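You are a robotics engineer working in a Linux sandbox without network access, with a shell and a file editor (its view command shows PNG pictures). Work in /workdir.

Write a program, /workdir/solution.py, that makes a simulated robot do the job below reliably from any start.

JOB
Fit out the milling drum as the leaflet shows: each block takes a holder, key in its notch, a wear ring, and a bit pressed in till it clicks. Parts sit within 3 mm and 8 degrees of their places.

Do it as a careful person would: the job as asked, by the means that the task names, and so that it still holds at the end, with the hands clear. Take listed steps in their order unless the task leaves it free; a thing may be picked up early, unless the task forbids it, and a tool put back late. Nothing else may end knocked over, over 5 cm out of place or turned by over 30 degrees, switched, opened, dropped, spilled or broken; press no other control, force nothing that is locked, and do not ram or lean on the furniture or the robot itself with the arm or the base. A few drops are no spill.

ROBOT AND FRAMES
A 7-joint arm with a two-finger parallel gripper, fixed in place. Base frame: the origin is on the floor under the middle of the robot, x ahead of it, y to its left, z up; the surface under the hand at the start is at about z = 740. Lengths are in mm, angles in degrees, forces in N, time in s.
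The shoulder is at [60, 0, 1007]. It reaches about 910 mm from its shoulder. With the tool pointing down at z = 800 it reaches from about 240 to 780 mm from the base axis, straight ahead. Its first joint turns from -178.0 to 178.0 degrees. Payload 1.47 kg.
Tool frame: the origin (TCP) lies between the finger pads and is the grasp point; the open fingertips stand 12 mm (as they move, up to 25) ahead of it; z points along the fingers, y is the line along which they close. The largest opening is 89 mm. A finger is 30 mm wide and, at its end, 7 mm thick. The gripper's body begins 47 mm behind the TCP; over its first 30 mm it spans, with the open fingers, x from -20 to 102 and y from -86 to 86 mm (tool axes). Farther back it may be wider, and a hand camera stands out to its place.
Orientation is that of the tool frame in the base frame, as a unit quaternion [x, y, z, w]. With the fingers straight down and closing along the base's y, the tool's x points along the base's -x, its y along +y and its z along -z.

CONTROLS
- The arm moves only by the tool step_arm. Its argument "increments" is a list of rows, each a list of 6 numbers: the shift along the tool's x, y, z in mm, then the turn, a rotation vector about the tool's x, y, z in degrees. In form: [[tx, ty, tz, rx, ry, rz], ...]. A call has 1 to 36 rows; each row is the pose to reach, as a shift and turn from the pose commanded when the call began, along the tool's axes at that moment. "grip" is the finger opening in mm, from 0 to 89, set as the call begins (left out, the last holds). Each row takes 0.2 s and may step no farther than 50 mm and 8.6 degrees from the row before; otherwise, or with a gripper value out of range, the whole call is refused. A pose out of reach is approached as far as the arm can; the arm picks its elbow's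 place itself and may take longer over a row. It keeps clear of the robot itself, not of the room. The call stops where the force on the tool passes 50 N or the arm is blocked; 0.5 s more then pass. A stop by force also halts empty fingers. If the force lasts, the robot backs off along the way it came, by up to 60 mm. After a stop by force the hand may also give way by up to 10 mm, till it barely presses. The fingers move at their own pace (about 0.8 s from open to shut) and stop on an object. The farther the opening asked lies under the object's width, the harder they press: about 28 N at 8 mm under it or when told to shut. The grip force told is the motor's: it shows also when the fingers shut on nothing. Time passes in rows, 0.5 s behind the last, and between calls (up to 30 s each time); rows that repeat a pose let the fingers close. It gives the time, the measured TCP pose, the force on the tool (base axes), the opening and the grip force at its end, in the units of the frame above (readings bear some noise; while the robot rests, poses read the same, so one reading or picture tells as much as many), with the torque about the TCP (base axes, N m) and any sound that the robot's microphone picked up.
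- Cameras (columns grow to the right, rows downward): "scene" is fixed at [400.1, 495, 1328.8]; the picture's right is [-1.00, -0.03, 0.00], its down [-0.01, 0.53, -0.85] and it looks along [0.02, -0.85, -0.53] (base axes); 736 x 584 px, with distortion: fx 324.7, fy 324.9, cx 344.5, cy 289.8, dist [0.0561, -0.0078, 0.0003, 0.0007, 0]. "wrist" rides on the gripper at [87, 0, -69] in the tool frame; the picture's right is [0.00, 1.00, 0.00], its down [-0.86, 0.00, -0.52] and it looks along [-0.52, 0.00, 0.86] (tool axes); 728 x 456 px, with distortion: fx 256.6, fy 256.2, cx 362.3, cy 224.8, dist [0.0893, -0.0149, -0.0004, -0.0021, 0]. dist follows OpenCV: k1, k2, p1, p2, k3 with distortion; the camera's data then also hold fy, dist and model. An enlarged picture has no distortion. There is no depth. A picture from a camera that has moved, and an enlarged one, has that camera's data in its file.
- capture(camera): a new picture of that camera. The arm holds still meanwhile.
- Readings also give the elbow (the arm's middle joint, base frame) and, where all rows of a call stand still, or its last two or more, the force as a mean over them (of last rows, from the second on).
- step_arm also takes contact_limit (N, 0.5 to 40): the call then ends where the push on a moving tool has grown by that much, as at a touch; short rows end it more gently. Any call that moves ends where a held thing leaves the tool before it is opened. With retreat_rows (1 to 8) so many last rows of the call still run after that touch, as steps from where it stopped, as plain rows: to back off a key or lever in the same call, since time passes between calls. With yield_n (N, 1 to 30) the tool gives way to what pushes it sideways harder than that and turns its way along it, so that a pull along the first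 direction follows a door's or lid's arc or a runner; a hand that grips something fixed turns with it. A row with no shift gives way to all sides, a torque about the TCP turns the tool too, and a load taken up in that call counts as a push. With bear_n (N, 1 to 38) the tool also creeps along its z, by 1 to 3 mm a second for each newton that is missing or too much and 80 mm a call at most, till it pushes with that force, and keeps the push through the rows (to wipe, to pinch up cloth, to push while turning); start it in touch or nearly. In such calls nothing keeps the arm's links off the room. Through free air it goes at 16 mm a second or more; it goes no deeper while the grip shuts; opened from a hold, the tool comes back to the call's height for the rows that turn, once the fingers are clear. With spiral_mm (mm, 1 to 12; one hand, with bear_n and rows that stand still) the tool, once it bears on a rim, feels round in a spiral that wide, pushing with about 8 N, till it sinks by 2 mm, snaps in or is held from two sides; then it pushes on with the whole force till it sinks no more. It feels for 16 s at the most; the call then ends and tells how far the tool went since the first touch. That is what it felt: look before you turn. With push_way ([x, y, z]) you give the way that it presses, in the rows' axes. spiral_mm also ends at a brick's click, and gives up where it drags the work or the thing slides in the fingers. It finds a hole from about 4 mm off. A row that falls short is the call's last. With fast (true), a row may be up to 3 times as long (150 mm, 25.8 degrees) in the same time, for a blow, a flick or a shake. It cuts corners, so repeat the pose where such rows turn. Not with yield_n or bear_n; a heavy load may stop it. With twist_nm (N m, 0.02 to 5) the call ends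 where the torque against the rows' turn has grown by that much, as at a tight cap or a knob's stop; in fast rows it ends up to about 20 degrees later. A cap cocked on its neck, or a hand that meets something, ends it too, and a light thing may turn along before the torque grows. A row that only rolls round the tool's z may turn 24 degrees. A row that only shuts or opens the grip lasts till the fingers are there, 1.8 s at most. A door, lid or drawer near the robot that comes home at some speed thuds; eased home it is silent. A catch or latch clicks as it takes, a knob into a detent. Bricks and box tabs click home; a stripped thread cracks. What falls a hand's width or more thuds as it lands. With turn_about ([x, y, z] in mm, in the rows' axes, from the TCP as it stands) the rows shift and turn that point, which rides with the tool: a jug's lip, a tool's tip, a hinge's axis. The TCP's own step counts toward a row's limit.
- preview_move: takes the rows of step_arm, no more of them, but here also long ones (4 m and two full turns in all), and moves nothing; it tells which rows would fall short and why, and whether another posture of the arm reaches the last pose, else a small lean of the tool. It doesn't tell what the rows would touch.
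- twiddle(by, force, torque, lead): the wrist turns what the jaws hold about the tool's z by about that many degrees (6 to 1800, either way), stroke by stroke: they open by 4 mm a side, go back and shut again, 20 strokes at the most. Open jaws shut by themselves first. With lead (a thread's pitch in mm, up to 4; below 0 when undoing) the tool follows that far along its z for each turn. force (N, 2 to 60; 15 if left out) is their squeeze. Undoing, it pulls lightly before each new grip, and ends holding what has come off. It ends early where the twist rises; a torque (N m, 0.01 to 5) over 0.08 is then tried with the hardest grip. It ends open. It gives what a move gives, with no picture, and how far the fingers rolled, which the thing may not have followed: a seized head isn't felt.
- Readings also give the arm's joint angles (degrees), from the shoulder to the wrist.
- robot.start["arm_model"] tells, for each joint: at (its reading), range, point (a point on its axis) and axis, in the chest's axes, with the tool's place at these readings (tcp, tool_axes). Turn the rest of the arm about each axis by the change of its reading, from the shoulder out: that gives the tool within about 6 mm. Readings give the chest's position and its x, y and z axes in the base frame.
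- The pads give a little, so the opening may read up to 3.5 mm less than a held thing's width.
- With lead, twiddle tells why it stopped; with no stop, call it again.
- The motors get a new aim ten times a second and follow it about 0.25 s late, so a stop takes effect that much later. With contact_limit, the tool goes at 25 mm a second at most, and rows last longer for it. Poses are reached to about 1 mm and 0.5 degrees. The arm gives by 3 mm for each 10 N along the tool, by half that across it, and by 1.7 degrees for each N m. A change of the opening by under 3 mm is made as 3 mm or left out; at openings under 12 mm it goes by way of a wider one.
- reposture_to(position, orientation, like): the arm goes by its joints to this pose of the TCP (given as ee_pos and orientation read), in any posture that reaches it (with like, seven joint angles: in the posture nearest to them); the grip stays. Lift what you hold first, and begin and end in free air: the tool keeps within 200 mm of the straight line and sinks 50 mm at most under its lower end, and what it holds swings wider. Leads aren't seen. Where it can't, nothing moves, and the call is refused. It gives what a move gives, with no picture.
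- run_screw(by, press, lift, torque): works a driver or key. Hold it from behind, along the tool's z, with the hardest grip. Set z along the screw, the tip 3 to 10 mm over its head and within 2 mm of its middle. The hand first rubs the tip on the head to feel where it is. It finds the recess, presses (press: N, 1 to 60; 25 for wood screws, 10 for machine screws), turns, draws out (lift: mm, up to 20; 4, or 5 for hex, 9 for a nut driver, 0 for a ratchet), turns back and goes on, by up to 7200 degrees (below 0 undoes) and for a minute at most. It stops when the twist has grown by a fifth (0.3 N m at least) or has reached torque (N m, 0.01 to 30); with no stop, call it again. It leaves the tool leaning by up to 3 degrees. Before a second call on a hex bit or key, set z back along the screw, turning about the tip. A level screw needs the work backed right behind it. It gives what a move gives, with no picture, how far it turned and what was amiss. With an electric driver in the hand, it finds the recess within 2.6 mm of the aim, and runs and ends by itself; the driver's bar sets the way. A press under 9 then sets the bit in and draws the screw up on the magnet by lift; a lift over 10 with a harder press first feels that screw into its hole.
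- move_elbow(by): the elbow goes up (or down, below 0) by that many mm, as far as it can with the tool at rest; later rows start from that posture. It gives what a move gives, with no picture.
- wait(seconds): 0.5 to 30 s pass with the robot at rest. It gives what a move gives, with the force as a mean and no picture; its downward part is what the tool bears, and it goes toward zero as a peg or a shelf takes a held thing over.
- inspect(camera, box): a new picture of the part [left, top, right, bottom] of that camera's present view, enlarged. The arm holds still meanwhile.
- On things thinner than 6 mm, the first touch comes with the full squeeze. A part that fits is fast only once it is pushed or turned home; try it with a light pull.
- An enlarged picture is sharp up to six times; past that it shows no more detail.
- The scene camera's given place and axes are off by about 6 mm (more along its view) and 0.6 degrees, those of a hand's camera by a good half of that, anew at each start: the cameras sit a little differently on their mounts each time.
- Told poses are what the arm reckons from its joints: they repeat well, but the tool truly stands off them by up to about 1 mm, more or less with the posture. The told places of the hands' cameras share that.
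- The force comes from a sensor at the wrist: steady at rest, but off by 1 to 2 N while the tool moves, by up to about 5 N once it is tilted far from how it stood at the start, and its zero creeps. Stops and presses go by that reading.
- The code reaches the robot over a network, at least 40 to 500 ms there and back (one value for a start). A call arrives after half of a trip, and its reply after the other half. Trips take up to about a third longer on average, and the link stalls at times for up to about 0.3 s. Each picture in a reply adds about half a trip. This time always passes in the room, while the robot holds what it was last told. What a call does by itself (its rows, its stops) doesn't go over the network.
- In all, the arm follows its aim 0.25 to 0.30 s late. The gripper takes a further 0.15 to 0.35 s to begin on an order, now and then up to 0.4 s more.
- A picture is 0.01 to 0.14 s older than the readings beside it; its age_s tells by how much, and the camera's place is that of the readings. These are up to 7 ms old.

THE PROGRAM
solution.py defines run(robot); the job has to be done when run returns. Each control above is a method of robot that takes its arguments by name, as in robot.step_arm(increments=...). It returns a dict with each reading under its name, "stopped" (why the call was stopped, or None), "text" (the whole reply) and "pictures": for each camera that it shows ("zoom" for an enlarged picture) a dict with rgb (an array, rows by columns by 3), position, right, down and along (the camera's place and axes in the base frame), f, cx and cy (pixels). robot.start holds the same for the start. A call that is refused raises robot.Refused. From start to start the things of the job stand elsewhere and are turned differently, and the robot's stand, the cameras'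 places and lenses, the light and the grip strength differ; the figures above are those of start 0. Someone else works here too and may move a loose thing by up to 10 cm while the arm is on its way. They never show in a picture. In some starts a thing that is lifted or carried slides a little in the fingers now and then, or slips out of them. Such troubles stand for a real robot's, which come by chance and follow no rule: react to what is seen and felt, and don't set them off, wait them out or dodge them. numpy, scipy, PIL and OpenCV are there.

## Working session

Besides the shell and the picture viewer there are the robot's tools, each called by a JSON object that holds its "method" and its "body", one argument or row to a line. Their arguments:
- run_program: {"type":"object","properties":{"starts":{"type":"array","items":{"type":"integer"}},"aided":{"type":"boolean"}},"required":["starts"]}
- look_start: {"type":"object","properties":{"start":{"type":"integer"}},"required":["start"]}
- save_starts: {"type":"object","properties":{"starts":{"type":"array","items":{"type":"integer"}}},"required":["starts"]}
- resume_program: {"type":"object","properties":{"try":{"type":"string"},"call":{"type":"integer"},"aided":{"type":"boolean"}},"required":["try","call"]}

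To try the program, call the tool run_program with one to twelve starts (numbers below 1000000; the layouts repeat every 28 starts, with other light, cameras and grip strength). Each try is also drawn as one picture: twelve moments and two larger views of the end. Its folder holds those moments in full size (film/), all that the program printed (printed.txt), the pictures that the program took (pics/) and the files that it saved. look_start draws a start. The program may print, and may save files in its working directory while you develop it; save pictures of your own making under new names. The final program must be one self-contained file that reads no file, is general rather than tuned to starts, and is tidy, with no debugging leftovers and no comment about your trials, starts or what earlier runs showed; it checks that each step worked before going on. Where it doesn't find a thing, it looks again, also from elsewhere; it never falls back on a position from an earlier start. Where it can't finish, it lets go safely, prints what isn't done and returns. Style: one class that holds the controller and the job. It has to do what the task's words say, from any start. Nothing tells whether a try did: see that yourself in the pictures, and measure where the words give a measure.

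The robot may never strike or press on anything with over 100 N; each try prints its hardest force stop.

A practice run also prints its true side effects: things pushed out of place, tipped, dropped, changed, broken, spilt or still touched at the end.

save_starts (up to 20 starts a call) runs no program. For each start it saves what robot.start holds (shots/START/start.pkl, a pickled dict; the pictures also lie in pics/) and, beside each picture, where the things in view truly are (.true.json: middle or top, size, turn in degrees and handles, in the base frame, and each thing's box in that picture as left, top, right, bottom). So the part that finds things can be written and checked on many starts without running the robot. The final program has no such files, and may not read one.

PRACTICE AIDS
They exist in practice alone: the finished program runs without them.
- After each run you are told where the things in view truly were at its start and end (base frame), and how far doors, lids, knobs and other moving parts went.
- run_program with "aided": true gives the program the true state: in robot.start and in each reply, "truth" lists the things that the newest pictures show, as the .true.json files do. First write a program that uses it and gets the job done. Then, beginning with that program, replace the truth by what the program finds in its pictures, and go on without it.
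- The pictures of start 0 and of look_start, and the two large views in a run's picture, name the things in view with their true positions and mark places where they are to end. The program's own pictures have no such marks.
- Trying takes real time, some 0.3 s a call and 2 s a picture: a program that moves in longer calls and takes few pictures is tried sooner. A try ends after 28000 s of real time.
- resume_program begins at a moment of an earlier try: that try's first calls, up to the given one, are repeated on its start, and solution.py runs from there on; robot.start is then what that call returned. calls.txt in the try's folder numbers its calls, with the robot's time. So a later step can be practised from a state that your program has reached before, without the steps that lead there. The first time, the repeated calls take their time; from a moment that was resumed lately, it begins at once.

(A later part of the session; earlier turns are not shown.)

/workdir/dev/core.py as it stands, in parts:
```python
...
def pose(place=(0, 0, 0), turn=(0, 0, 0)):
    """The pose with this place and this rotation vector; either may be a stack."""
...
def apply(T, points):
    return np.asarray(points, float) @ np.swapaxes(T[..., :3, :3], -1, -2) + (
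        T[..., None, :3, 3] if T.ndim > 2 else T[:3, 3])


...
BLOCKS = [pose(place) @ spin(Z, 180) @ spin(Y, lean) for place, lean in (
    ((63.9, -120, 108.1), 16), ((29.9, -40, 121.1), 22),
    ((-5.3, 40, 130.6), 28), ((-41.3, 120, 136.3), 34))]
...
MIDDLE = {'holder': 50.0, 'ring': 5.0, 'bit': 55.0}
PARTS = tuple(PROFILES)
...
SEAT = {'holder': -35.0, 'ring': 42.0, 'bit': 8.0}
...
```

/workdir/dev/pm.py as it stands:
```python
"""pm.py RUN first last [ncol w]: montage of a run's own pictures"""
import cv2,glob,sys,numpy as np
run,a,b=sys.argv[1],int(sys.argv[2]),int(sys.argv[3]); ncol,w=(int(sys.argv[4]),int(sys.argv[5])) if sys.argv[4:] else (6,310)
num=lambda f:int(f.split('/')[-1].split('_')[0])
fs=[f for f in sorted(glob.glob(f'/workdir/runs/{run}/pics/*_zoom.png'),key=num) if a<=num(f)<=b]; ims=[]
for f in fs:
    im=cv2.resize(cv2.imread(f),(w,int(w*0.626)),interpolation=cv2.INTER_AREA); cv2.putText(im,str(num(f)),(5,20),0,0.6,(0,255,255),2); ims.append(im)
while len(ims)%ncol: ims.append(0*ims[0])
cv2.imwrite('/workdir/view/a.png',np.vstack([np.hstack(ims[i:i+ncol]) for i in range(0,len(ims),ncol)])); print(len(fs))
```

View /workdir/view/a.png

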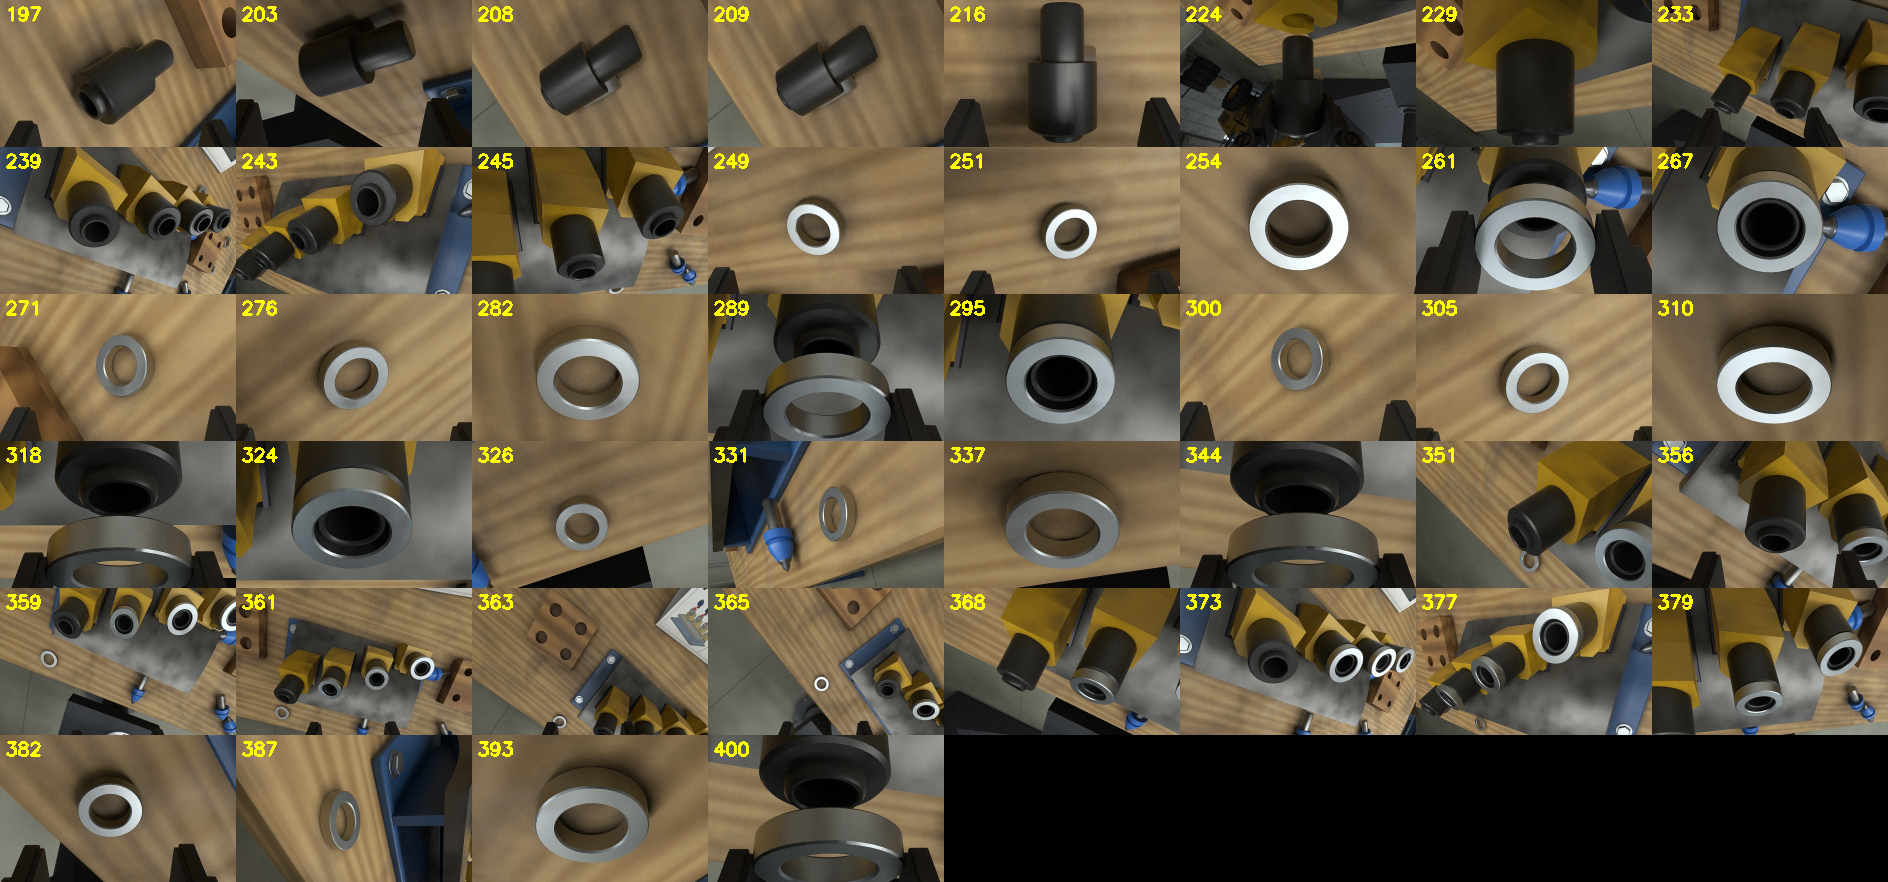

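{"method": "run_program", "body": {
  "starts": [180,181,182,183,185,186,187,188,189,190,191,192]
}}

```text
start 180: the program ran to its end; ended at 1066 s after 568 calls; force stops 0; side effects: none; picture: runs/049_start180/film.png
truly, at the start (base frame, mm): bit holder middle [339.0, 122.0, 781.0], turned -166.0 degrees; wear ring middle [296.0, 22.0, 745.0], turned -178.0 degrees; bit holder middle [491.0, 508.0, 765.0], turned -23.0 degrees; wear ring middle [317.0, -201.0, 745.0], turned 65.0 degrees; bit holder middle [286.0, -29.0, 760.0], turned -99.0 degrees; wear ring middle [403.0, -373.0, 745.0], turned 166.0 degrees; bit holder middle [335.0, 389.0, 781.0], turned 163.0 degrees; wear ring middle [391.0, -266.0, 745.0], turned -172.0 degrees; cutter bit middle [753.0, -49.0, 759.0], turned 43.0 degrees; cutter bit middle [744.0, -132.0, 759.0], turned 50.0 degrees; cutter bit middle [402.0, -381.0, 768.0], turned -167.0 degrees; cutter bit middle [669.0, -369.0, 759.0], turned -50.0 degrees
truly, at the end (base frame, mm): bit holder middle [551.0, -120.0, 853.0], turned -90.0 degrees; wear ring middle [462.0, 40.0, 911.0], turned -113.0 degrees; bit holder middle [479.0, 40.0, 874.0], turned -90.0 degrees; wear ring middle [502.0, -40.0, 903.0], turned 97.0 degrees; bit holder middle [443.0, 120.0, 879.0], turned -90.0 degrees; wear ring middle [422.0, 120.0, 914.0], turned -52.0 degrees; bit holder middle [516.0, -40.0, 865.0], turned -90.0 degrees; wear ring middle [541.0, -120.0, 892.0], turned -54.0 degrees; cutter bit middle [458.0, 40.0, 919.0], turned 28.0 degrees; cutter bit middle [499.0, -40.0, 913.0], turned 42.0 degrees; cutter bit middle [540.0, -120.0, 902.0], turned -92.0 degrees; cutter bit middle [415.0, 120.0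, 923.0], turned 12.0 degrees; bit block middle [668.0, -252.0, 760.0], turned -80.0 degrees
The drum is fitted out.

start 181: the program ran to its end; ended at 985 s after 512 calls; force stops 0; side effects: none; picture: runs/049_start181/film.png
truly, at the start (base frame, mm): bit holder middle [158.0, 370.0, 781.0], turned 1.0 degrees; wear ring middle [649.0, 35.0, 745.0], turned 76.0 degrees; bit holder middle [115.0, 447.0, 781.0], turned -20.0 degrees; wear ring middle [267.0, 304.0, 745.0], turned 1.0 degrees; bit holder middle [-3.0, 569.0, 781.0], turned -141.0 degrees; wear ring middle [804.0, 215.0, 745.0], turned 49.0 degrees; bit holder middle [258.0, 690.0, 760.0], turned -121.0 degrees; wear ring middle [420.0, 90.0, 745.0], turned 9.0 degrees; cutter bit middle [819.0, 170.0, 759.0], turned 61.0 degrees; cutter bit middle [489.0, 160.0, 759.0], turned -104.0 degrees; cutter bit middle [736.0, 296.0, 759.0], turned 18.0 degrees; cutter bit middle [535.0, 187.0, 759.0], turned -93.0 degrees; leaflet middle [516.0, 590.0, 873.0], turned -45.0 degrees; holder block middle [124.0, 598.0, 758.0], turned -45.0 degrees
truly, at the end (base frame, mm): bit holder middle [509.0, 340.0, 852.0], turned -45.0 degrees; wear ring middle [419.0, 362.0, 904.0], turned -15.0 degrees; bit holder middle [428.0, 372.0, 865.0], turned -45.0 degrees; wear ring middle [334.0, 391.0, 911.0], turned 150.0 degrees; bit holder middle [346.0, 403.0, 874.0], turned -45.0 degrees; wear ring middle [248.0, 418.0, 914.0], turned -94.0 degrees; bit holder middle [263.0, 433.0, 879.0], turned -44.0 degrees; wear ring middle [503.0, 333.0, 892.0], turned 24.0 degrees; cutter bit middle [244.0, 414.0, 922.0], turned 74.0 degrees; cutter bit middle [417.0, 360.0, 913.0],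 turned 96.0 degrees; cutter bit middle [331.0, 388.0, 920.0], turned 88.0 degrees; cutter bit middle [501.0, 332.0, 902.0], turned 109.0 degrees; leaflet middle [516.0, 590.0, 873.0], turned -45.0 degrees
The drum is fitted out.

start 182: the program ran to its end; ended at 793 s after 493 calls; force stops 0; side effects: none; picture: runs/049_start182/film.png
truly, at the start (base frame, mm): bit holder middle [115.0, 596.0, 781.0], turned -91.0 degrees; wear ring middle [555.0, 10.0, 745.0], turned 131.0 degrees; bit holder middle [362.0, 577.0, 781.0], turned 157.0 degrees; wear ring middle [365.0, 159.0, 745.0], turned -120.0 degrees; bit holder middle [227.0, 616.0, 781.0], turned -98.0 degrees; wear ring middle [322.0, 254.0, 745.0], turned 166.0 degrees; bit holder middle [53.0, 469.0, 781.0], turned -70.0 degrees; wear ring middle [721.0, 150.0, 745.0], turned 101.0 degrees; cutter bit middle [443.0, 176.0, 759.0], turned -153.0 degrees; cutter bit middle [537.0, 432.0, 759.0], turned 93.0 degrees; cutter bit middle [582.0, 353.0, 759.0], turned 149.0 degrees; cutter bit middle [539.0, 93.0, 759.0], turned -1.0 degrees; bit block middle [619.0, 216.0, 760.0], turned -45.0 degrees
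truly, at the end (base frame, mm): bit holder middle [311.0, 438.0, 874.0], turned -45.0 degrees; wear ring middle [298.0, 426.0, 911.0], turned 7.0 degrees; bit holder middle [474.0, 375.0, 853.0], turned -44.0 degrees; wear ring middle [383.0, 398.0, 904.0], turned -118.0 degrees; bit holder middle [393.0, 407.0, 865.0], turned -45.0 degrees; wear ring middle [468.0, 369.0, 892.0], turned -164.0 degrees; bit holder middle [228.0, 469.0, 879.0], turned -45.0 degrees; wear ring middle [213.0, 454.0, 914.0], turned 41.0 degrees; cutter bit middle [381.0, 396.0, 913.0], turned 103.0 degrees; cutter bit middle [209.0, 450.0, 923.0], turned 49.0 degrees; cutter bit middle [296.0, 423.0, 920.0], turned 22.0 degrees; cutter bit middle [467.0, 368.0, 902.0], turned -23.0 degrees
The drum is fitted out.

start 183: the program ran to its end; ended at 945 s after 472 calls; force stops 0; side effects: none; picture: runs/049_start183/film.png
truly, at the start (base frame, mm): bit holder middle [387.0, 105.0, 781.0], turned 109.0 degrees; wear ring middle [480.0, -349.0, 745.0], turned -104.0 degrees; bit holder middle [467.0, 201.0, 761.0], turned -169.0 degrees; wear ring middle [407.0, -24.0, 745.0], turned 138.0 degrees; bit holder middle [613.0, 201.0, 781.0], turned -96.0 degrees; wear ring middle [516.0, -583.0, 745.0], turned -29.0 degrees; bit holder middle [581.0, 275.0, 781.0], turned -120.0 degrees; wear ring middle [635.0, -493.0, 745.0], turned 55.0 degrees; cutter bit middle [745.0, -77.0, 759.0], turned -132.0 degrees; cutter bit middle [345.0, -465.0, 759.0], turned 173.0 degrees; cutter bit middle [572.0, -531.0, 759.0], turned -154.0 degrees; cutter bit middle [386.0, -218.0, 759.0], turned -36.0 degrees; holder block middle [480.0, 313.0, 758.0], turned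 -97.0 degrees
truly, at the end (base frame, mm): bit holder middle [601.0, -171.0, 853.0], turned -89.0 degrees; wear ring middle [592.0, -171.0, 892.0], turned 152.0 degrees; bit holder middle [493.0, 70.0, 879.0], turned -90.0 degrees; wear ring middle [472.0, 70.0, 914.0], turned -74.0 degrees; bit holder middle [565.0, -90.0, 865.0], turned -90.0 degrees; wear ring middle [552.0, -90.0, 904.0], turned -31.0 degrees; bit holder middle [529.0, -10.0, 874.0], turned -90.0 degrees; wear ring middle [512.0, -10.0, 911.0], turned -136.0 degrees; cutter bit middle [590.0, -171.0, 902.0], turned -100.0 degrees; cutter bit middle [549.0, -91.0, 913.0], turned 30.0 degrees; cutter bit middle [508.0, -10.0, 920.0], turned 31.0 degrees; cutter bit middle [466.0, 70.0, 922.0], turned -8.0 degrees; leaflet middle [865.0, 21.0, 873.0], turned -76.0 degrees; bit block middle [590.0, -385.0, 760.0], turned -90.0 degrees
The drum is fitted out.

start 185: the program ran to its end; ended at 1401 s after 827 calls; force stops 0; side effects: none; picture: runs/049_start185/film.png
truly, at the start (base frame, mm): bit holder middle [385.0, 231.0, 781.0], turned 109.0 degrees; wear ring middle [273.0, 42.0, 745.0], turned 77.0 degrees; bit holder middle [287.0, 273.0, 781.0], turned 105.0 degrees; wear ring middle [460.0, -254.0, 745.0], turned 163.0 degrees; bit holder middle [534.0, 399.0, 781.0], turned -47.0 degrees; wear ring middle [316.0, -202.0, 745.0], turned 125.0 degrees; bit holder middle [248.0, 115.0, 781.0], turned 152.0 degrees; wear ring middle [423.0, -380.0, 745.0], turned 140.0 degrees; cutter bit middle [479.0, -249.0, 769.0], turned -122.0 degrees; cutter bit middle [559.0, -208.0, 759.0], turned -51.0 degrees; cutter bit middle [447.0, -318.0, 759.0],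 turned -162.0 degrees; cutter bit middle [266.0, -319.0, 759.0], turned -113.0 degrees; leaflet middle [751.0, 6.0, 873.0], turned -94.0 degrees
truly, at the end (base frame, mm): bit holder middle [393.0, 120.0, 879.0], turned -90.0 degrees; wear ring middle [452.0, -40.0, 903.0], turned 139.0 degrees; bit holder middle [501.0, -120.0, 853.0], turned -91.0 degrees; wear ring middle [412.0, 40.0, 911.0], turned -65.0 degrees; bit holder middle [466.0, -40.0, 865.0], turned -89.0 degrees; wear ring middle [491.0, -120.0, 892.0], turned -159.0 degrees; bit holder middle [429.0, 40.0, 874.0], turned -90.0 degrees; wear ring middle [463.0, -113.0, 813.0], turned 128.0 degrees; cutter bit middle [489.0, -120.0, 902.0], turned -74.0 degrees; cutter bit middle [559.0, -208.0, 759.0], turned -51.0 degrees; cutter bit middle [449.0, -40.0, 913.0], turned 31.0 degrees; cutter bit middle [408.0, 40.0, 919.0], turned 20.0 degrees; leaflet middle [751.0, 6.0, 873.0], turned -94.0 degrees; bit block middle [567.0, -326.0, 760.0], turned -107.0 degrees
Setback: the holder slipped out of the fingers.
Setback: the ring slipped out of the fingers.
Setback: found no way to take a ring.
Setback: found no way to take a ring.
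Setback: found no way to take a ring.
Setback: found no way to take a ring.
Setback: found no way to take a ring.
Setback: found no way to take a ring.
Setback: found no way to take a ring.
Setback: found no way to take a ring.
Setback: found no way to take a ring.
Not done: the ring of block 4, the bit of block 4.

start 186: the program ran to its end; ended at 1133 s after 642 calls; force stops 0; side effects: none; picture: runs/049_start186/film.png
truly, at the start (base frame, mm): bit holder middle [394.0, 349.0, 791.0], turned -42.0 degrees; wear ring middle [340.0, -146.0, 745.0], turned -127.0 degrees; bit holder middle [539.0, 373.0, 783.0], turned -121.0 degrees; wear ring middle [354.0, -287.0, 745.0], turned -148.0 degrees; bit holder middle [278.0, 534.0, 781.0], turned -86.0 degrees; wear ring middle [333.0, 61.0, 745.0], turned 108.0 degrees; bit holder middle [592.0, 417.0, 781.0], turned -177.0 degrees; wear ring middle [482.0, -147.0, 745.0], turned 62.0 degrees; cutter bit middle [335.0, -146.0, 763.0], turned 102.0 degrees; cutter bit middle [456.0, -175.0, 759.0], turned 44.0 degrees; cutter bit middle [293.0, -82.0, 759.0], turned -176.0 degrees; cutter bit middle [539.0, -106.0, 759.0], turned 67.0 degrees; bit block middle [572.0, -239.0, 760.0], turned -115.0 degrees
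truly, at the end (base frame, mm): bit holder middle [551.0, 30.0, 853.0], turned -88.0 degrees; wear ring middle [422.0, 270.0, 914.0], turned -96.0 degrees; bit holder middle [443.0, 270.0, 879.0], turned -90.0 degrees; wear ring middle [502.0, 110.0, 903.0], turned -43.0 degrees; bit holder middle [479.0, 190.0, 874.0], turned -91.0 degrees; wear ring middle [462.0, 190.0, 911.0], turned 122.0 degrees; bit holder middle [516.0, 110.0, 865.0], turned -90.0 degrees; wear ring middle [542.0, 30.0, 892.0], turned 49.0 degrees; cutter bit middle [540.0, 30.0, 902.0], turned -79.0 degrees; cutter bit middle [458.0, 190.0, 920.0], turned -25.0 degrees; cutter bit middle [417.0, 270.0, 922.0], turned -5.0 degrees; cutter bit middle [499.0, 110.0, 914.0], turned -8.0 degrees; leaflet middle [802.0, 155.0, 873.0], turned -109.0 degrees
Setback: the holder isn't where it was.
Setback: the bit slipped out of the fingers.
The drum is fitted out.

start 187: the program ran to its end; ended at 911 s after 536 calls; force stops 0; side effects: none; picture: runs/049_start187/film.png
truly, at the start (base frame, mm): bit holder middle [241.0, 658.0, 781.0], turned -120.0 degrees; wear ring middle [389.0, 132.0, 745.0], turned 74.0 degrees; bit holder middle [360.0, 582.0, 781.0], turned -172.0 degrees; wear ring middle [855.0, 177.0, 745.0], turned -121.0 degrees; bit holder middle [180.0, 379.0, 781.0], turned -42.0 degrees; wear ring middle [815.0, 352.0, 745.0], turned 172.0 degrees; bit holder middle [95.0, 401.0, 760.0], turned -32.0 degrees; wear ring middle [580.0, 76.0, 745.0], turned 140.0 degrees; cutter bit middle [494.0, 98.0, 759.0], turned 32.0 degrees; cutter bit middle [627.0, -27.0, 759.0], turned -36.0 degrees; cutter bit middle [424.0, 102.0, 759.0], turned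 8.0 degrees; cutter bit middle [816.0, 360.0, 768.0], turned -20.0 degrees; holder block middle [152.0, 577.0, 758.0], turned -45.0 degrees
truly, at the end (base frame, mm): bit holder middle [428.0, 372.0, 865.0], turned -45.0 degrees; wear ring middle [503.0, 334.0, 892.0], turned 136.0 degrees; bit holder middle [509.0, 341.0, 853.0], turned -45.0 degrees; wear ring middle [334.0, 391.0, 911.0], turned 11.0 degrees; bit holder middle [263.0, 433.0, 879.0], turned -44.0 degrees; wear ring middle [249.0, 418.0, 914.0], turned -26.0 degrees; bit holder middle [346.0, 403.0, 874.0], turned -46.0 degrees; wear ring middle [419.0, 362.0, 903.0], turned 35.0 degrees; cutter bit middle [417.0, 360.0, 913.0], turned 61.0 degrees; cutter bit middle [331.0, 388.0, 920.0], turned 82.0 degrees; cutter bit middle [245.0, 415.0, 922.0], turned 53.0 degrees; cutter bit middle [501.0, 333.0, 901.0], turned -101.0 degrees; leaflet middle [568.0, 689.0, 873.0], turned -36.0 degrees; bit block middle [654.0, 180.0, 760.0], turned -45.0 degrees
Setback: the holder isn't where it was.
The drum is fitted out.

start 188: the program ran to its end; ended at 905 s after 498 calls; force stops 0; side effects: none; picture: runs/049_start188/film.png
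truly, at the start (base frame, mm): bit holder middle [349.0, 164.0, 781.0], turned -23.0 degrees; wear ring middle [323.0, -54.0, 745.0], turned -33.0 degrees; bit holder middle [476.0, 244.0, 791.0], turned 60.0 degrees; wear ring middle [490.0, -453.0, 745.0], turned 109.0 degrees; bit holder middle [628.0, 207.0, 781.0], turned -99.0 degrees; wear ring middle [381.0, -261.0, 745.0], turned -169.0 degrees; bit holder middle [622.0, 285.0, 781.0], turned 131.0 degrees; wear ring middle [395.0, -180.0, 745.0], turned 114.0 degrees; cutter bit middle [596.0, -315.0, 788.0], turned -164.0 degrees; cutter bit middle [437.0, -354.0, 759.0], turned -95.0 degrees; cutter bit middle [435.0, -173.0, 760.0], turned -88.0 degrees; cutter bit middle [703.0, -231.0, 789.0], turned 65.0 degrees
truly, at the end (base frame, mm): bit holder middle [479.0, 90.0, 874.0], turned -89.0 degrees; wear ring middle [462.0, 90.0, 911.0], turned 88.0 degrees; bit holder middle [443.0, 170.0, 879.0], turned -90.0 degrees; wear ring middle [502.0, 10.0, 903.0], turned -142.0 degrees; bit holder middle [551.0, -70.0, 853.0], turned -90.0 degrees; wear ring middle [541.0, -70.0, 892.0], turned 159.0 degrees; bit holder middle [516.0, 10.0, 865.0], turned -90.0 degrees; wear ring middle [421.0, 170.0, 914.0], turned -122.0 degrees; cutter bit middle [458.0, 90.0, 920.0], turned 72.0 degrees; cutter bit middle [416.0, 170.0, 922.0], turned 15.0 degrees; cutter bit middle [539.0, -70.0, 901.0], turned -58.0 degrees; cutter bit middle [499.0, 10.0, 913.0], turned -134.0 degrees; bit block middle [614.0, -227.0, 760.0], turned -71.0 degrees; leaflet middle [855.0, 67.0, 873.0], turned -102.0 degrees
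The drum is fitted out.

start 189: the program ran to its end; ended at 841 s after 479 calls; force stops 0; side effects: none; picture: runs/049_start189/film.png
truly, at the start (base frame, mm): bit holder middle [597.0, 426.0, 781.0], turned 14.0 degrees; wear ring middle [331.0, -275.0, 745.0], turned 66.0 degrees; bit holder middle [628.0, 261.0, 781.0], turned -153.0 degrees; wear ring middle [374.0, -177.0, 745.0], turned 93.0 degrees; bit holder middle [283.0, 225.0, 781.0], turned -170.0 degrees; wear ring middle [412.0, -366.0, 745.0], turned 48.0 degrees; bit holder middle [493.0, 559.0, 781.0], turned -96.0 degrees; wear ring middle [332.0, -72.0, 745.0], turned -159.0 degrees; cutter bit middle [359.0, 22.0, 759.0], turned 83.0 degrees; cutter bit middle [643.0, -239.0, 759.0], turned 15.0 degrees; cutter bit middle [310.0, -166.0, 759.0], turned -79.0 degrees; cutter bit middle [298.0, -114.0, 759.0], turned 102.0 degrees; holder block middle [460.0, 435.0, 758.0], turned -90.0 degrees
truly, at the end (base frame, mm): bit holder middle [479.0, 140.0, 874.0], turned -90.0 degrees; wear ring middle [502.0, 60.0, 903.0], turned 171.0 degrees; bit holder middle [551.0, -20.0, 853.0], turned -89.0 degrees; wear ring middle [542.0, -20.0, 892.0], turned 123.0 degrees; bit holder middle [516.0, 60.0, 865.0], turned -91.0 degrees; wear ring middle [462.0, 140.0, 911.0], turned -156.0 degrees; bit holder middle [443.0, 220.0, 879.0], turned -90.0 degrees; wear ring middle [422.0, 220.0, 914.0], turned -72.0 degrees; cutter bit middle [417.0, 220.0, 922.0], turned 28.0 degrees; cutter bit middle [540.0, -20.0, 902.0], turned -55.0 degrees; cutter bit middle [499.0, 60.0, 913.0], turned 134.0 degrees; cutter bit middle [458.0, 140.0, 920.0], turned -65.0 degrees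; bit block middle [541.0, -196.0, 760.0], turned -112.0 degrees; leaflet middle [851.0, 148.0, 873.0], turned -86.0 degrees
The drum is fitted out.

start 190: the program ran to its end; ended at 890 s after 472 calls; force stops 0; side effects: none; picture: runs/049_start190/film.png
truly, at the start (base frame, mm): bit holder middle [124.0, 496.0, 781.0], turned 123.0 degrees; wear ring middle [519.0, 20.0, 745.0], turned -157.0 degrees; bit holder middle [228.0, 483.0, 781.0], turned 172.0 degrees; wear ring middle [629.0, 378.0, 745.0], turned 142.0 degrees; bit holder middle [227.0, 279.0, 781.0], turned 89.0 degrees; wear ring middle [350.0, 184.0, 745.0], turned -168.0 degrees; bit holder middle [209.0, 685.0, 781.0], turned 23.0 degrees; wear ring middle [778.0, -24.0, 745.0], turned 132.0 degrees; cutter bit middle [490.0, -8.0, 759.0], turned -172.0 degrees; cutter bit middle [611.0, -85.0, 759.0], turned 136.0 degrees; cutter bit middle [533.0, 144.0, 759.0], turned -77.0 degrees; cutter bit middle [784.0, 211.0, 759.0], turned -49.0 degrees
truly, at the end (base frame, mm): bit holder middle [381.0, 367.0, 874.0], turned -45.0 degrees; wear ring middle [369.0, 355.0, 911.0], turned -109.0 degrees; bit holder middle [463.0, 336.0, 865.0], turned -44.0 degrees; wear ring middle [538.0, 298.0, 892.0], turned -23.0 degrees; bit holder middle [545.0, 305.0, 853.0], turned -45.0 degrees; wear ring middle [454.0, 327.0, 904.0], turned 135.0 degrees; bit holder middle [299.0, 398.0, 879.0], turned -46.0 degrees; wear ring middle [284.0, 383.0, 914.0], turned 91.0 degrees; cutter bit middle [536.0, 297.0, 902.0], turned 2.0 degrees; cutter bit middle [452.0, 325.0, 914.0], turned 85.0 degrees; cutter bit middle [280.0, 380.0, 922.0], turned 126.0 degrees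; cutter bit middle [366.0, 352.0, 921.0], turned 72.0 degrees; leaflet middle [692.0, 562.0, 873.0], turned -43.0 degrees; bit block middle [665.0, 132.0, 760.0], turned -36.0 degrees
The drum is fitted out.

start 191: the program ran to its end; ended at 945 s after 514 calls; force stops 0; side effects: none; picture: runs/049_start191/film.png
truly, at the start (base frame, mm): bit holder middle [474.0, 318.0, 781.0], turned -81.0 degrees; wear ring middle [486.0, -345.0, 745.0], turned -145.0 degrees; bit holder middle [409.0, 237.0, 781.0], turned 142.0 degrees; wear ring middle [432.0, 8.0, 745.0], turned 162.0 degrees; bit holder middle [421.0, 118.0, 781.0], turned -167.0 degrees; wear ring middle [428.0, -87.0, 745.0], turned 155.0 degrees; bit holder middle [431.0, 509.0, 781.0], turned -79.0 degrees; wear ring middle [771.0, -278.0, 745.0], turned 57.0 degrees; cutter bit middle [546.0, -149.0, 759.0], turned -172.0 degrees; cutter bit middle [644.0, -292.0, 759.0], turned -51.0 degrees; cutter bit middle [577.0, -276.0, 759.0], turned -56.0 degrees; cutter bit middle [419.0, -230.0, 759.0], turned 140.0 degrees; holder block middle [560.0, 435.0, 758.0], turned -90.0 degrees
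truly, at the end (base frame, mm): bit holder middle [579.0, 140.0, 874.0], turned -90.0 degrees; wear ring middle [522.0, 220.0, 914.0], turned 108.0 degrees; bit holder middle [616.0, 60.0, 865.0], turned -90.0 degrees; wear ring middle [641.0, -20.0, 892.0], turned 144.0 degrees; bit holder middle [651.0, -20.0, 853.0], turned -90.0 degrees; wear ring middle [602.0, 60.0, 903.0], turned -98.0 degrees; bit holder middle [543.0, 220.0, 879.0], turned -90.0 degrees; wear ring middle [562.0, 140.0, 911.0], turned -166.0 degrees; cutter bit middle [517.0, 220.0, 922.0], turned 21.0 degrees; cutter bit middle [558.0, 140.0, 920.0], turned 3.0 degrees; cutter bit middle [599.0, 60.0, 913.0], turned -84.0 degrees; cutter bit middle [639.0, -20.0, 902.0], turned -97.0 degrees; leaflet middle [855.0, 55.0, 873.0], turned -97.0 degrees; bit block middle [634.0, -180.0, 760.0], turned -92.0 degrees
The drum is fitted out.

start 192: the program ran to its end; ended at 806 s after 498 calls; force stops 0; side effects: none; picture: runs/049_start192/film.png
truly, at the start (base frame, mm): bit holder middle [71.0, 429.0, 781.0], turned 167.0 degrees; wear ring middle [290.0, 237.0, 745.0], turned 11.0 degrees; bit holder middle [168.0, 629.0, 781.0], turned 139.0 degrees; wear ring middle [634.0, 178.0, 745.0], turned -120.0 degrees; bit holder middle [194.0, 340.0, 781.0], turned -152.0 degrees; wear ring middle [510.0, 12.0, 745.0], turned -176.0 degrees; bit holder middle [158.0, 753.0, 781.0], turned 114.0 degrees; wear ring middle [470.0, 162.0, 745.0], turned -150.0 degrees; cutter bit middle [697.0, 206.0, 759.0], turned -113.0 degrees; cutter bit middle [467.0, 163.0, 764.0], turned -107.0 degrees; cutter bit middle [572.0, 152.0, 759.0], turned -86.0 degrees;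 cutter bit middle [626.0, 373.0, 759.0], turned -26.0 degrees; bit block middle [559.0, 260.0, 760.0], turned -59.0 degrees
truly, at the end (base frame, mm): bit holder middle [275.0, 473.0, 874.0], turned -45.0 degrees; wear ring middle [432.0, 404.0, 892.0], turned 130.0 degrees; bit holder middle [357.0, 442.0, 865.0], turned -45.0 degrees; wear ring middle [348.0, 433.0, 903.0], turned -16.0 degrees; bit holder middle [439.0, 411.0, 852.0], turned -45.0 degrees; wear ring middle [263.0, 461.0, 911.0], turned 83.0 degrees; bit holder middle [193.0, 504.0, 879.0], turned -45.0 degrees; wear ring middle [178.0, 489.0, 914.0], turned 136.0 degrees; cutter bit middle [346.0, 431.0, 913.0], turned 100.0 degrees; cutter bit middle [431.0, 403.0, 902.0], turned -11.0 degrees; cutter bit middle [174.0, 486.0, 922.0], turned 51.0 degrees; cutter bit middle [260.0, 458.0, 919.0], turned 38.0 degrees; bit block middle [559.0, 260.0, 760.0], turned -59.0 degrees; leaflet middle [487.0, 658.0, 873.0], turned -59.0 degrees
The drum is fitted out.
```

```bash
cd /workdir; cd dev; python3 - <<'E'
from core import *
np.set_printoptions(suppress=True,precision=1)
print(SEAT,MIDDLE)
for b in range(4): print(b,[apply(BLOCKS[b]@pose(Z*SEAT[k]),Z*MIDDLE[k])+(500,0,740) for k in PARTS])
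E
cd ..; ls runs/049_start185/pics/*_zoom.png | wc -l; python3 dev/pm.py 049_start185 385 500 6 310
```

```text
{'holder': -35.0, 'ring': 42.0, 'bit': 8.0} {'holder': 50.0, 'ring': 5.0, 'bit': 55.0}
0 [array([ 559.8, -120. ,  862.5]), array([ 550.9, -120. ,  893.3]), array([ 546.5, -120. ,  908.7])]
1 [array([524.3, -40. , 875. ]), array([512.3, -40. , 904.7]), array([506.3, -40. , 919.5])]
2 [array([487.7,  40. , 883.8]), array([472.6,  40. , 912.1]), array([465.1,  40. , 926.2])]
3 [array([450.3, 120. , 888.7]), array([432.4, 120. , 915.3]), array([423.5, 120. , 928.5])]
202
23
```

View /workdir/view/a.png

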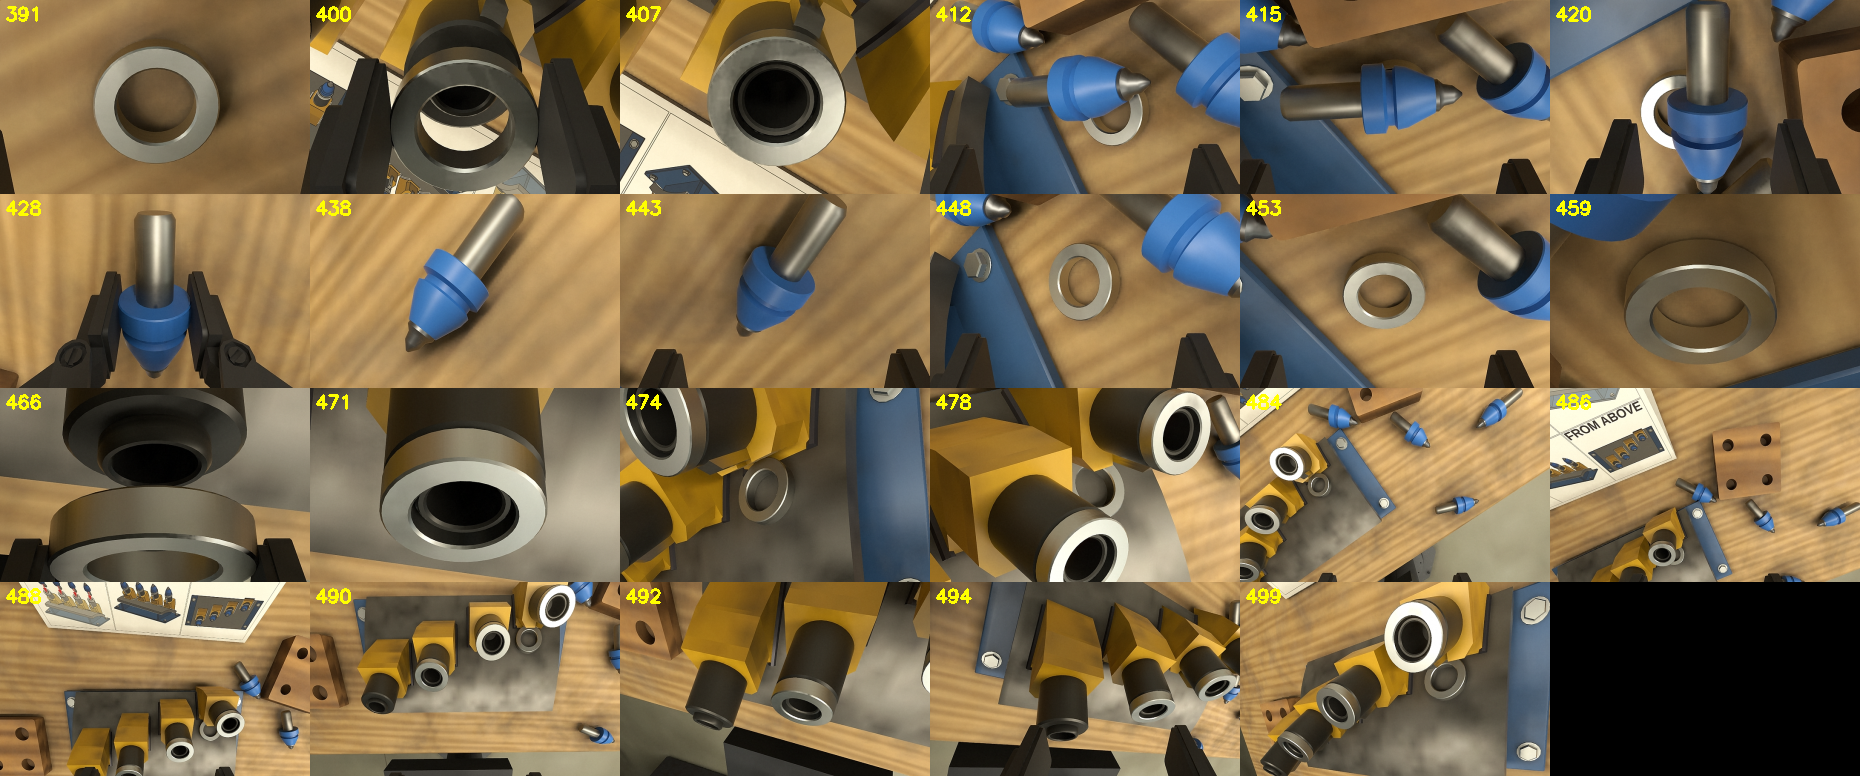

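View /workdir/runs/049_start180/film.png

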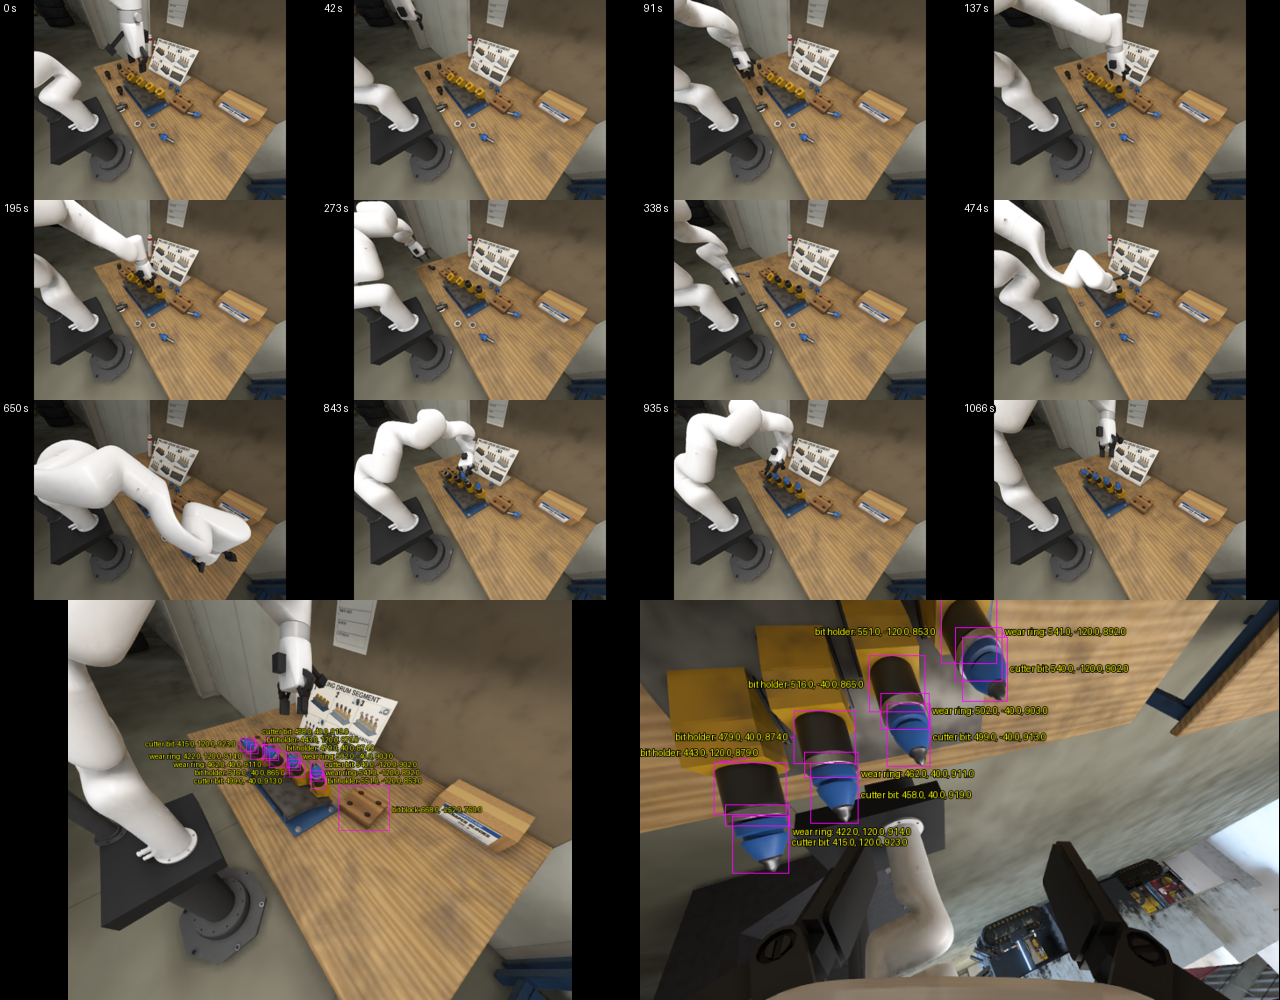

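```bash
cd /workdir/dev; grep -n "^def grips" -A62 core.py; grep -n "^def hand_pieces" -A34 core.py; cat cover.py; grep -n "^SHOVES\|^COMPASS" core.py
```

```text
307:def grips(kind, first_roll):
308-    """The ways to hold a part: the tool's poses in the part's frame, their widths and their costs.
309-
310-    They come as arrays by style and by roll about the part's axis. A style is a pitch about the
311-    closing line and a place on the pads; with a pitch above 0 the camera faces the part's foot.
312-    """
313-    styles = []
314-    for pitch in [-8, 8, *range(-60, 61, 15)] if kind == 'ring' else range(-165, 181, 15):
315-        sine, cosine = abs(np.sin(np.radians(pitch))), np.cos(np.radians(pitch))
316-        if kind == 'ring':
317-            # The pads' lowest corners stay just off the bench, so far aside of the ring's axis.
318-            asides = {0: (15.5, 7.5, 23.5), 8: (10, 20), 15: (5.5, 13)}.get(
319-                abs(pitch), [(45 - abs(pitch)) / 5.5])
320-            places = [(5, np.copysign(1, pitch) * (15.5 - 3.5 * sine - aside * cosine),
321-                       3.5 * cosine - aside * sine, abs(pitch) / 15 + 0.5 * (k > 0))
322-                      for k, aside in enumerate(asides)]
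323-        elif kind == 'holder':
324-            places = [(57.5, 0, 12, 0), (57.5, 6, 8, 0.5), (57.5, -6, 8, 0.5), (66, 0, 7, 0.8),
325-                      (55, 0, 4, 1.5)]
326-        else:
327-            places = [(50, 0, 13, 0), (50, 0, 8, 0.2), (50, 0, 4, 0.7)] + [
328-                (50, sign * side, 8, 0.2) for sign in (1, -1) for side in (5, 9.5)]
329-        styles += [(pitch, *place) for place in places]
330-    pitch, height, side, reach, cost = np.array(styles).T[..., None]
331-    rolls = first_roll + np.arange(0, 360, 15)
332-    centred = pose(height[..., None] * Z) @ spin(Z, rolls) @ spin(Y, 180 - pitch)
333-    width = 38.0 if kind == 'bit' else 44.0
334-    bulge, across = np.zeros(centred.shape[:2]), level(rolls)[:, 1]
335-    if kind == 'holder':
336-        # The key may lie under a pad; unless it lies flat on it, the holder is apt to roll.
337-        x, y, z = np.moveaxis(apply(inverse(centred), KEY_EDGES[:, :3]), -1, 0)
338-        under = (np.abs(x + side[..., None]) < 16) & (z < reach[..., None] + 0.5)
339-        bulge = np.maximum(0, (np.abs(y) * under).max(-1) - 22)
340-        cost = cost + np.minimum(bulge, 1) * np.where(np.abs(across) > 0.99, 1, 4)
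341-    shift = np.stack(np.broadcast_arrays(-side, -np.sign(across) * bulge / 2,
342-                                         reach - fingertip(width + bulge)), -1)
343-    found = centred @ pose(shift), width + bulge, cost + np.abs(pitch) / 90 + 0 * bulge
344-    if kind != 'holder':
345-        return found
346-    # A holder also just fits between the fingers end to end.
347-    endwise = (pose(41.5 * Z) @ spin(Z, rolls) @ spin(Y, 90) @ spin(Z, [[90], [-90]])
348-               @ pose(Z * (8 - fingertip(83))))
349-    each = np.ones(endwise.shape[:2])
350-    return tuple(map(np.vstack, zip(found, (endwise, 83 * each, 6 * each))))
351-
352-
353-def shank_grips(kind, first_roll):
354-    """Like grips, for holding a part by its shank with the very fingertips."""
355-    width = 2 * PROFILES[kind][0][-1][0]
356-    pitch, height, side = box(range(-165, 181, 15), (6, 16, 26), (-9, 0, 9)).T[..., None]
357-    poses = (pose(height[..., None] * Z) @ spin(Z, first_roll + np.arange(0, 360, 10))
358-             @ spin(Y, 180 - pitch) @ pose(Z * (4 - fingertip(width)) - side[..., None] * X))
359-    widths = np.full(poses.shape[:2], width)
360-    return poses, widths, (55 - height) / 12 + 0 * widths
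361-
362-
363-def overhang(kind, grip):
364-    """How far short of its seat a part is when the pads of this grip come down on the ring."""
365-    if kind != 'bit':
366-        return np.zeros(grip.shape[:-2])
367-    pad = apply(grip, skin(box((-15.5, 15.5), (0, 0.1), fingertip(38) - np.array([40, 0])), 2))
368-    over_ring = np.hypot(pad[..., 0], pad[..., 1]) < 13
369-    return np.maximum(0, 44.5 - np.where(over_ring, pad[..., 2], np.inf).min(-1))
283:def hand_pieces(opening):
284-    """The hand in the tool frame, as six-faced bodies, each with the pitch to sample it at."""
285-    y, z = opening / 2, fingertip(opening)
286-    corner = z - 60 - 20 * (opening / 89) ** 0.7
287-    link = np.array([(x, *p) for x in (-7, 7) for p in (
288-        (y + 12, z - 55), (y + 18, z - 42), (y + 38, corner - 14), (y + 51, corner + 3))])
289-    finger = [(box((-15.5, 15.5), (y, y + 7.5), (z - 40, z)), 4),
290-              (box((-8.5, 8.5), (y + 7.5, y + 14), (z - 40, z - 8)), 6),
291-              (box((-14, 14), (y + 2, y + 19), (z - 56, z - 38)), 8), (link, 8)]
292-    body = box((-25, 25), (-52, 52), (-155, -47))
293-    body[::2, 0] *= 1.5
294-    stalk = box((35, 88), (-6, 6), (-128, -112))
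295-    stalk[4:, 2] += 32
296-    return finger + [(c * (1, -1, 1), pitch) for c, pitch in finger] + [
297-        (body, 14), (stalk, 14), (box((76, 108), (-15, 15), (-99, -65)), 12),
298-        (box((-55, -30), (-18, 18), (-121, -80)), 12),
299-        (box((-42, 42), (-55, 55), (-280, -155)), 25)]
300-
301-
302-def hand_points(opening, coarse=1.0):
303-    """Points all over the hand, in the tool frame."""
304-    return np.vstack([skin(corners, pitch * coarse) for corners, pitch in hand_pieces(opening)])
305-
306-
307-def grips(kind, first_roll):
308-    """The ways to hold a part: the tool's poses in the part's frame, their widths and their costs.
309-
310-    They come as arrays by style and by roll about the part's axis. A style is a pitch about the
311-    closing line and a place on the pads; with a pitch above 0 the camera faces the part's foot.
312-    """
313-    styles = []
314-    for pitch in [-8, 8, *range(-60, 61, 15)] if kind == 'ring' else range(-165, 181, 15):
315-        sine, cosine = abs(np.sin(np.radians(pitch))), np.cos(np.radians(pitch))
316-        if kind == 'ring':
317-            # The pads' lowest corners stay just off the bench, so far aside of the ring's axis.
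"""random placements: cover.py seed count"""
import os; os.environ['OMP_NUM_THREADS']=os.environ['OPENBLAS_NUM_THREADS']='1'
from off import *
from dbg import fmt
seed=int(sys.argv[1]); rng=np.random.default_rng(seed)
S=[('023_start6',749),('023_start2',494),('023_start31',534),('022_start27',352)]
for it in range(int(sys.argv[2])):
    run,call=S[rng.integers(4)]; J=state(run,call); J.mishaps=[]; kind=PARTS[rng.integers(3)]
    J.forget(*J.loose(*PARTS),*[t for t in J.things if t.block==3 and PARTS.index(t.kind)>=PARTS.index(kind)],*[t for t in J.things if t.block is not None and PARTS.index(t.kind)>PARTS.index(kind)])
    while True:
        x,y,a=rng.uniform(-200,260),rng.uniform(-450,450),rng.uniform(0,360); spot=apply(J.drum,[x,y,0])
        if kind=='ring': T=pose(spot)
        else: T=frame(spot+Z*PROFILES[kind][1][0][0],level(a),Z)@spin(Z,rng.uniform(-130,130))@pose(-50*Z)
        g=gap(apply(T,np.vstack([SURFACE[kind],EDGES[kind][:,:3]]+[KEY]*(kind=='holder'))),J.obstacles(),60).min()
        if 0.5<g<30 and np.linalg.norm((spot-J.shoulder)[:2])<800: break
    t=J.add(kind,T); t.keyed=kind=='holder'; t.examined=True; res=[]; t0=time.time(); T0=t.pose
    for k in range(4):
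        try: p=J.choose(kind,3)
        except Trouble: res.append('NONE'); break
        res.append(f'{p.act}:{p.cost:.0f}')
        if p.act!='shove': break
        t.pose=pose(p.way*p.length)@t.pose
    if res[-1][:3] in('NON','sho'): pickle.dump((J.__dict__|dict(robot=None),T0),open(f'cache/bad{seed}_{it}.pkl','wb'))
    print(f'{seed}_{it}',run,kind,np.round([x,y,heading(apply(inverse(J.drum)@T0,Z)-apply(inverse(J.drum)@T0,0*Z)),g,np.linalg.norm((spot-J.shoulder)[:2])]),*res,round(time.time()-t0),flush=True)
269:SHOVES = np.arange(20, 101, 20)
270:COMPASS = level(np.arange(0, 360, 20))
```

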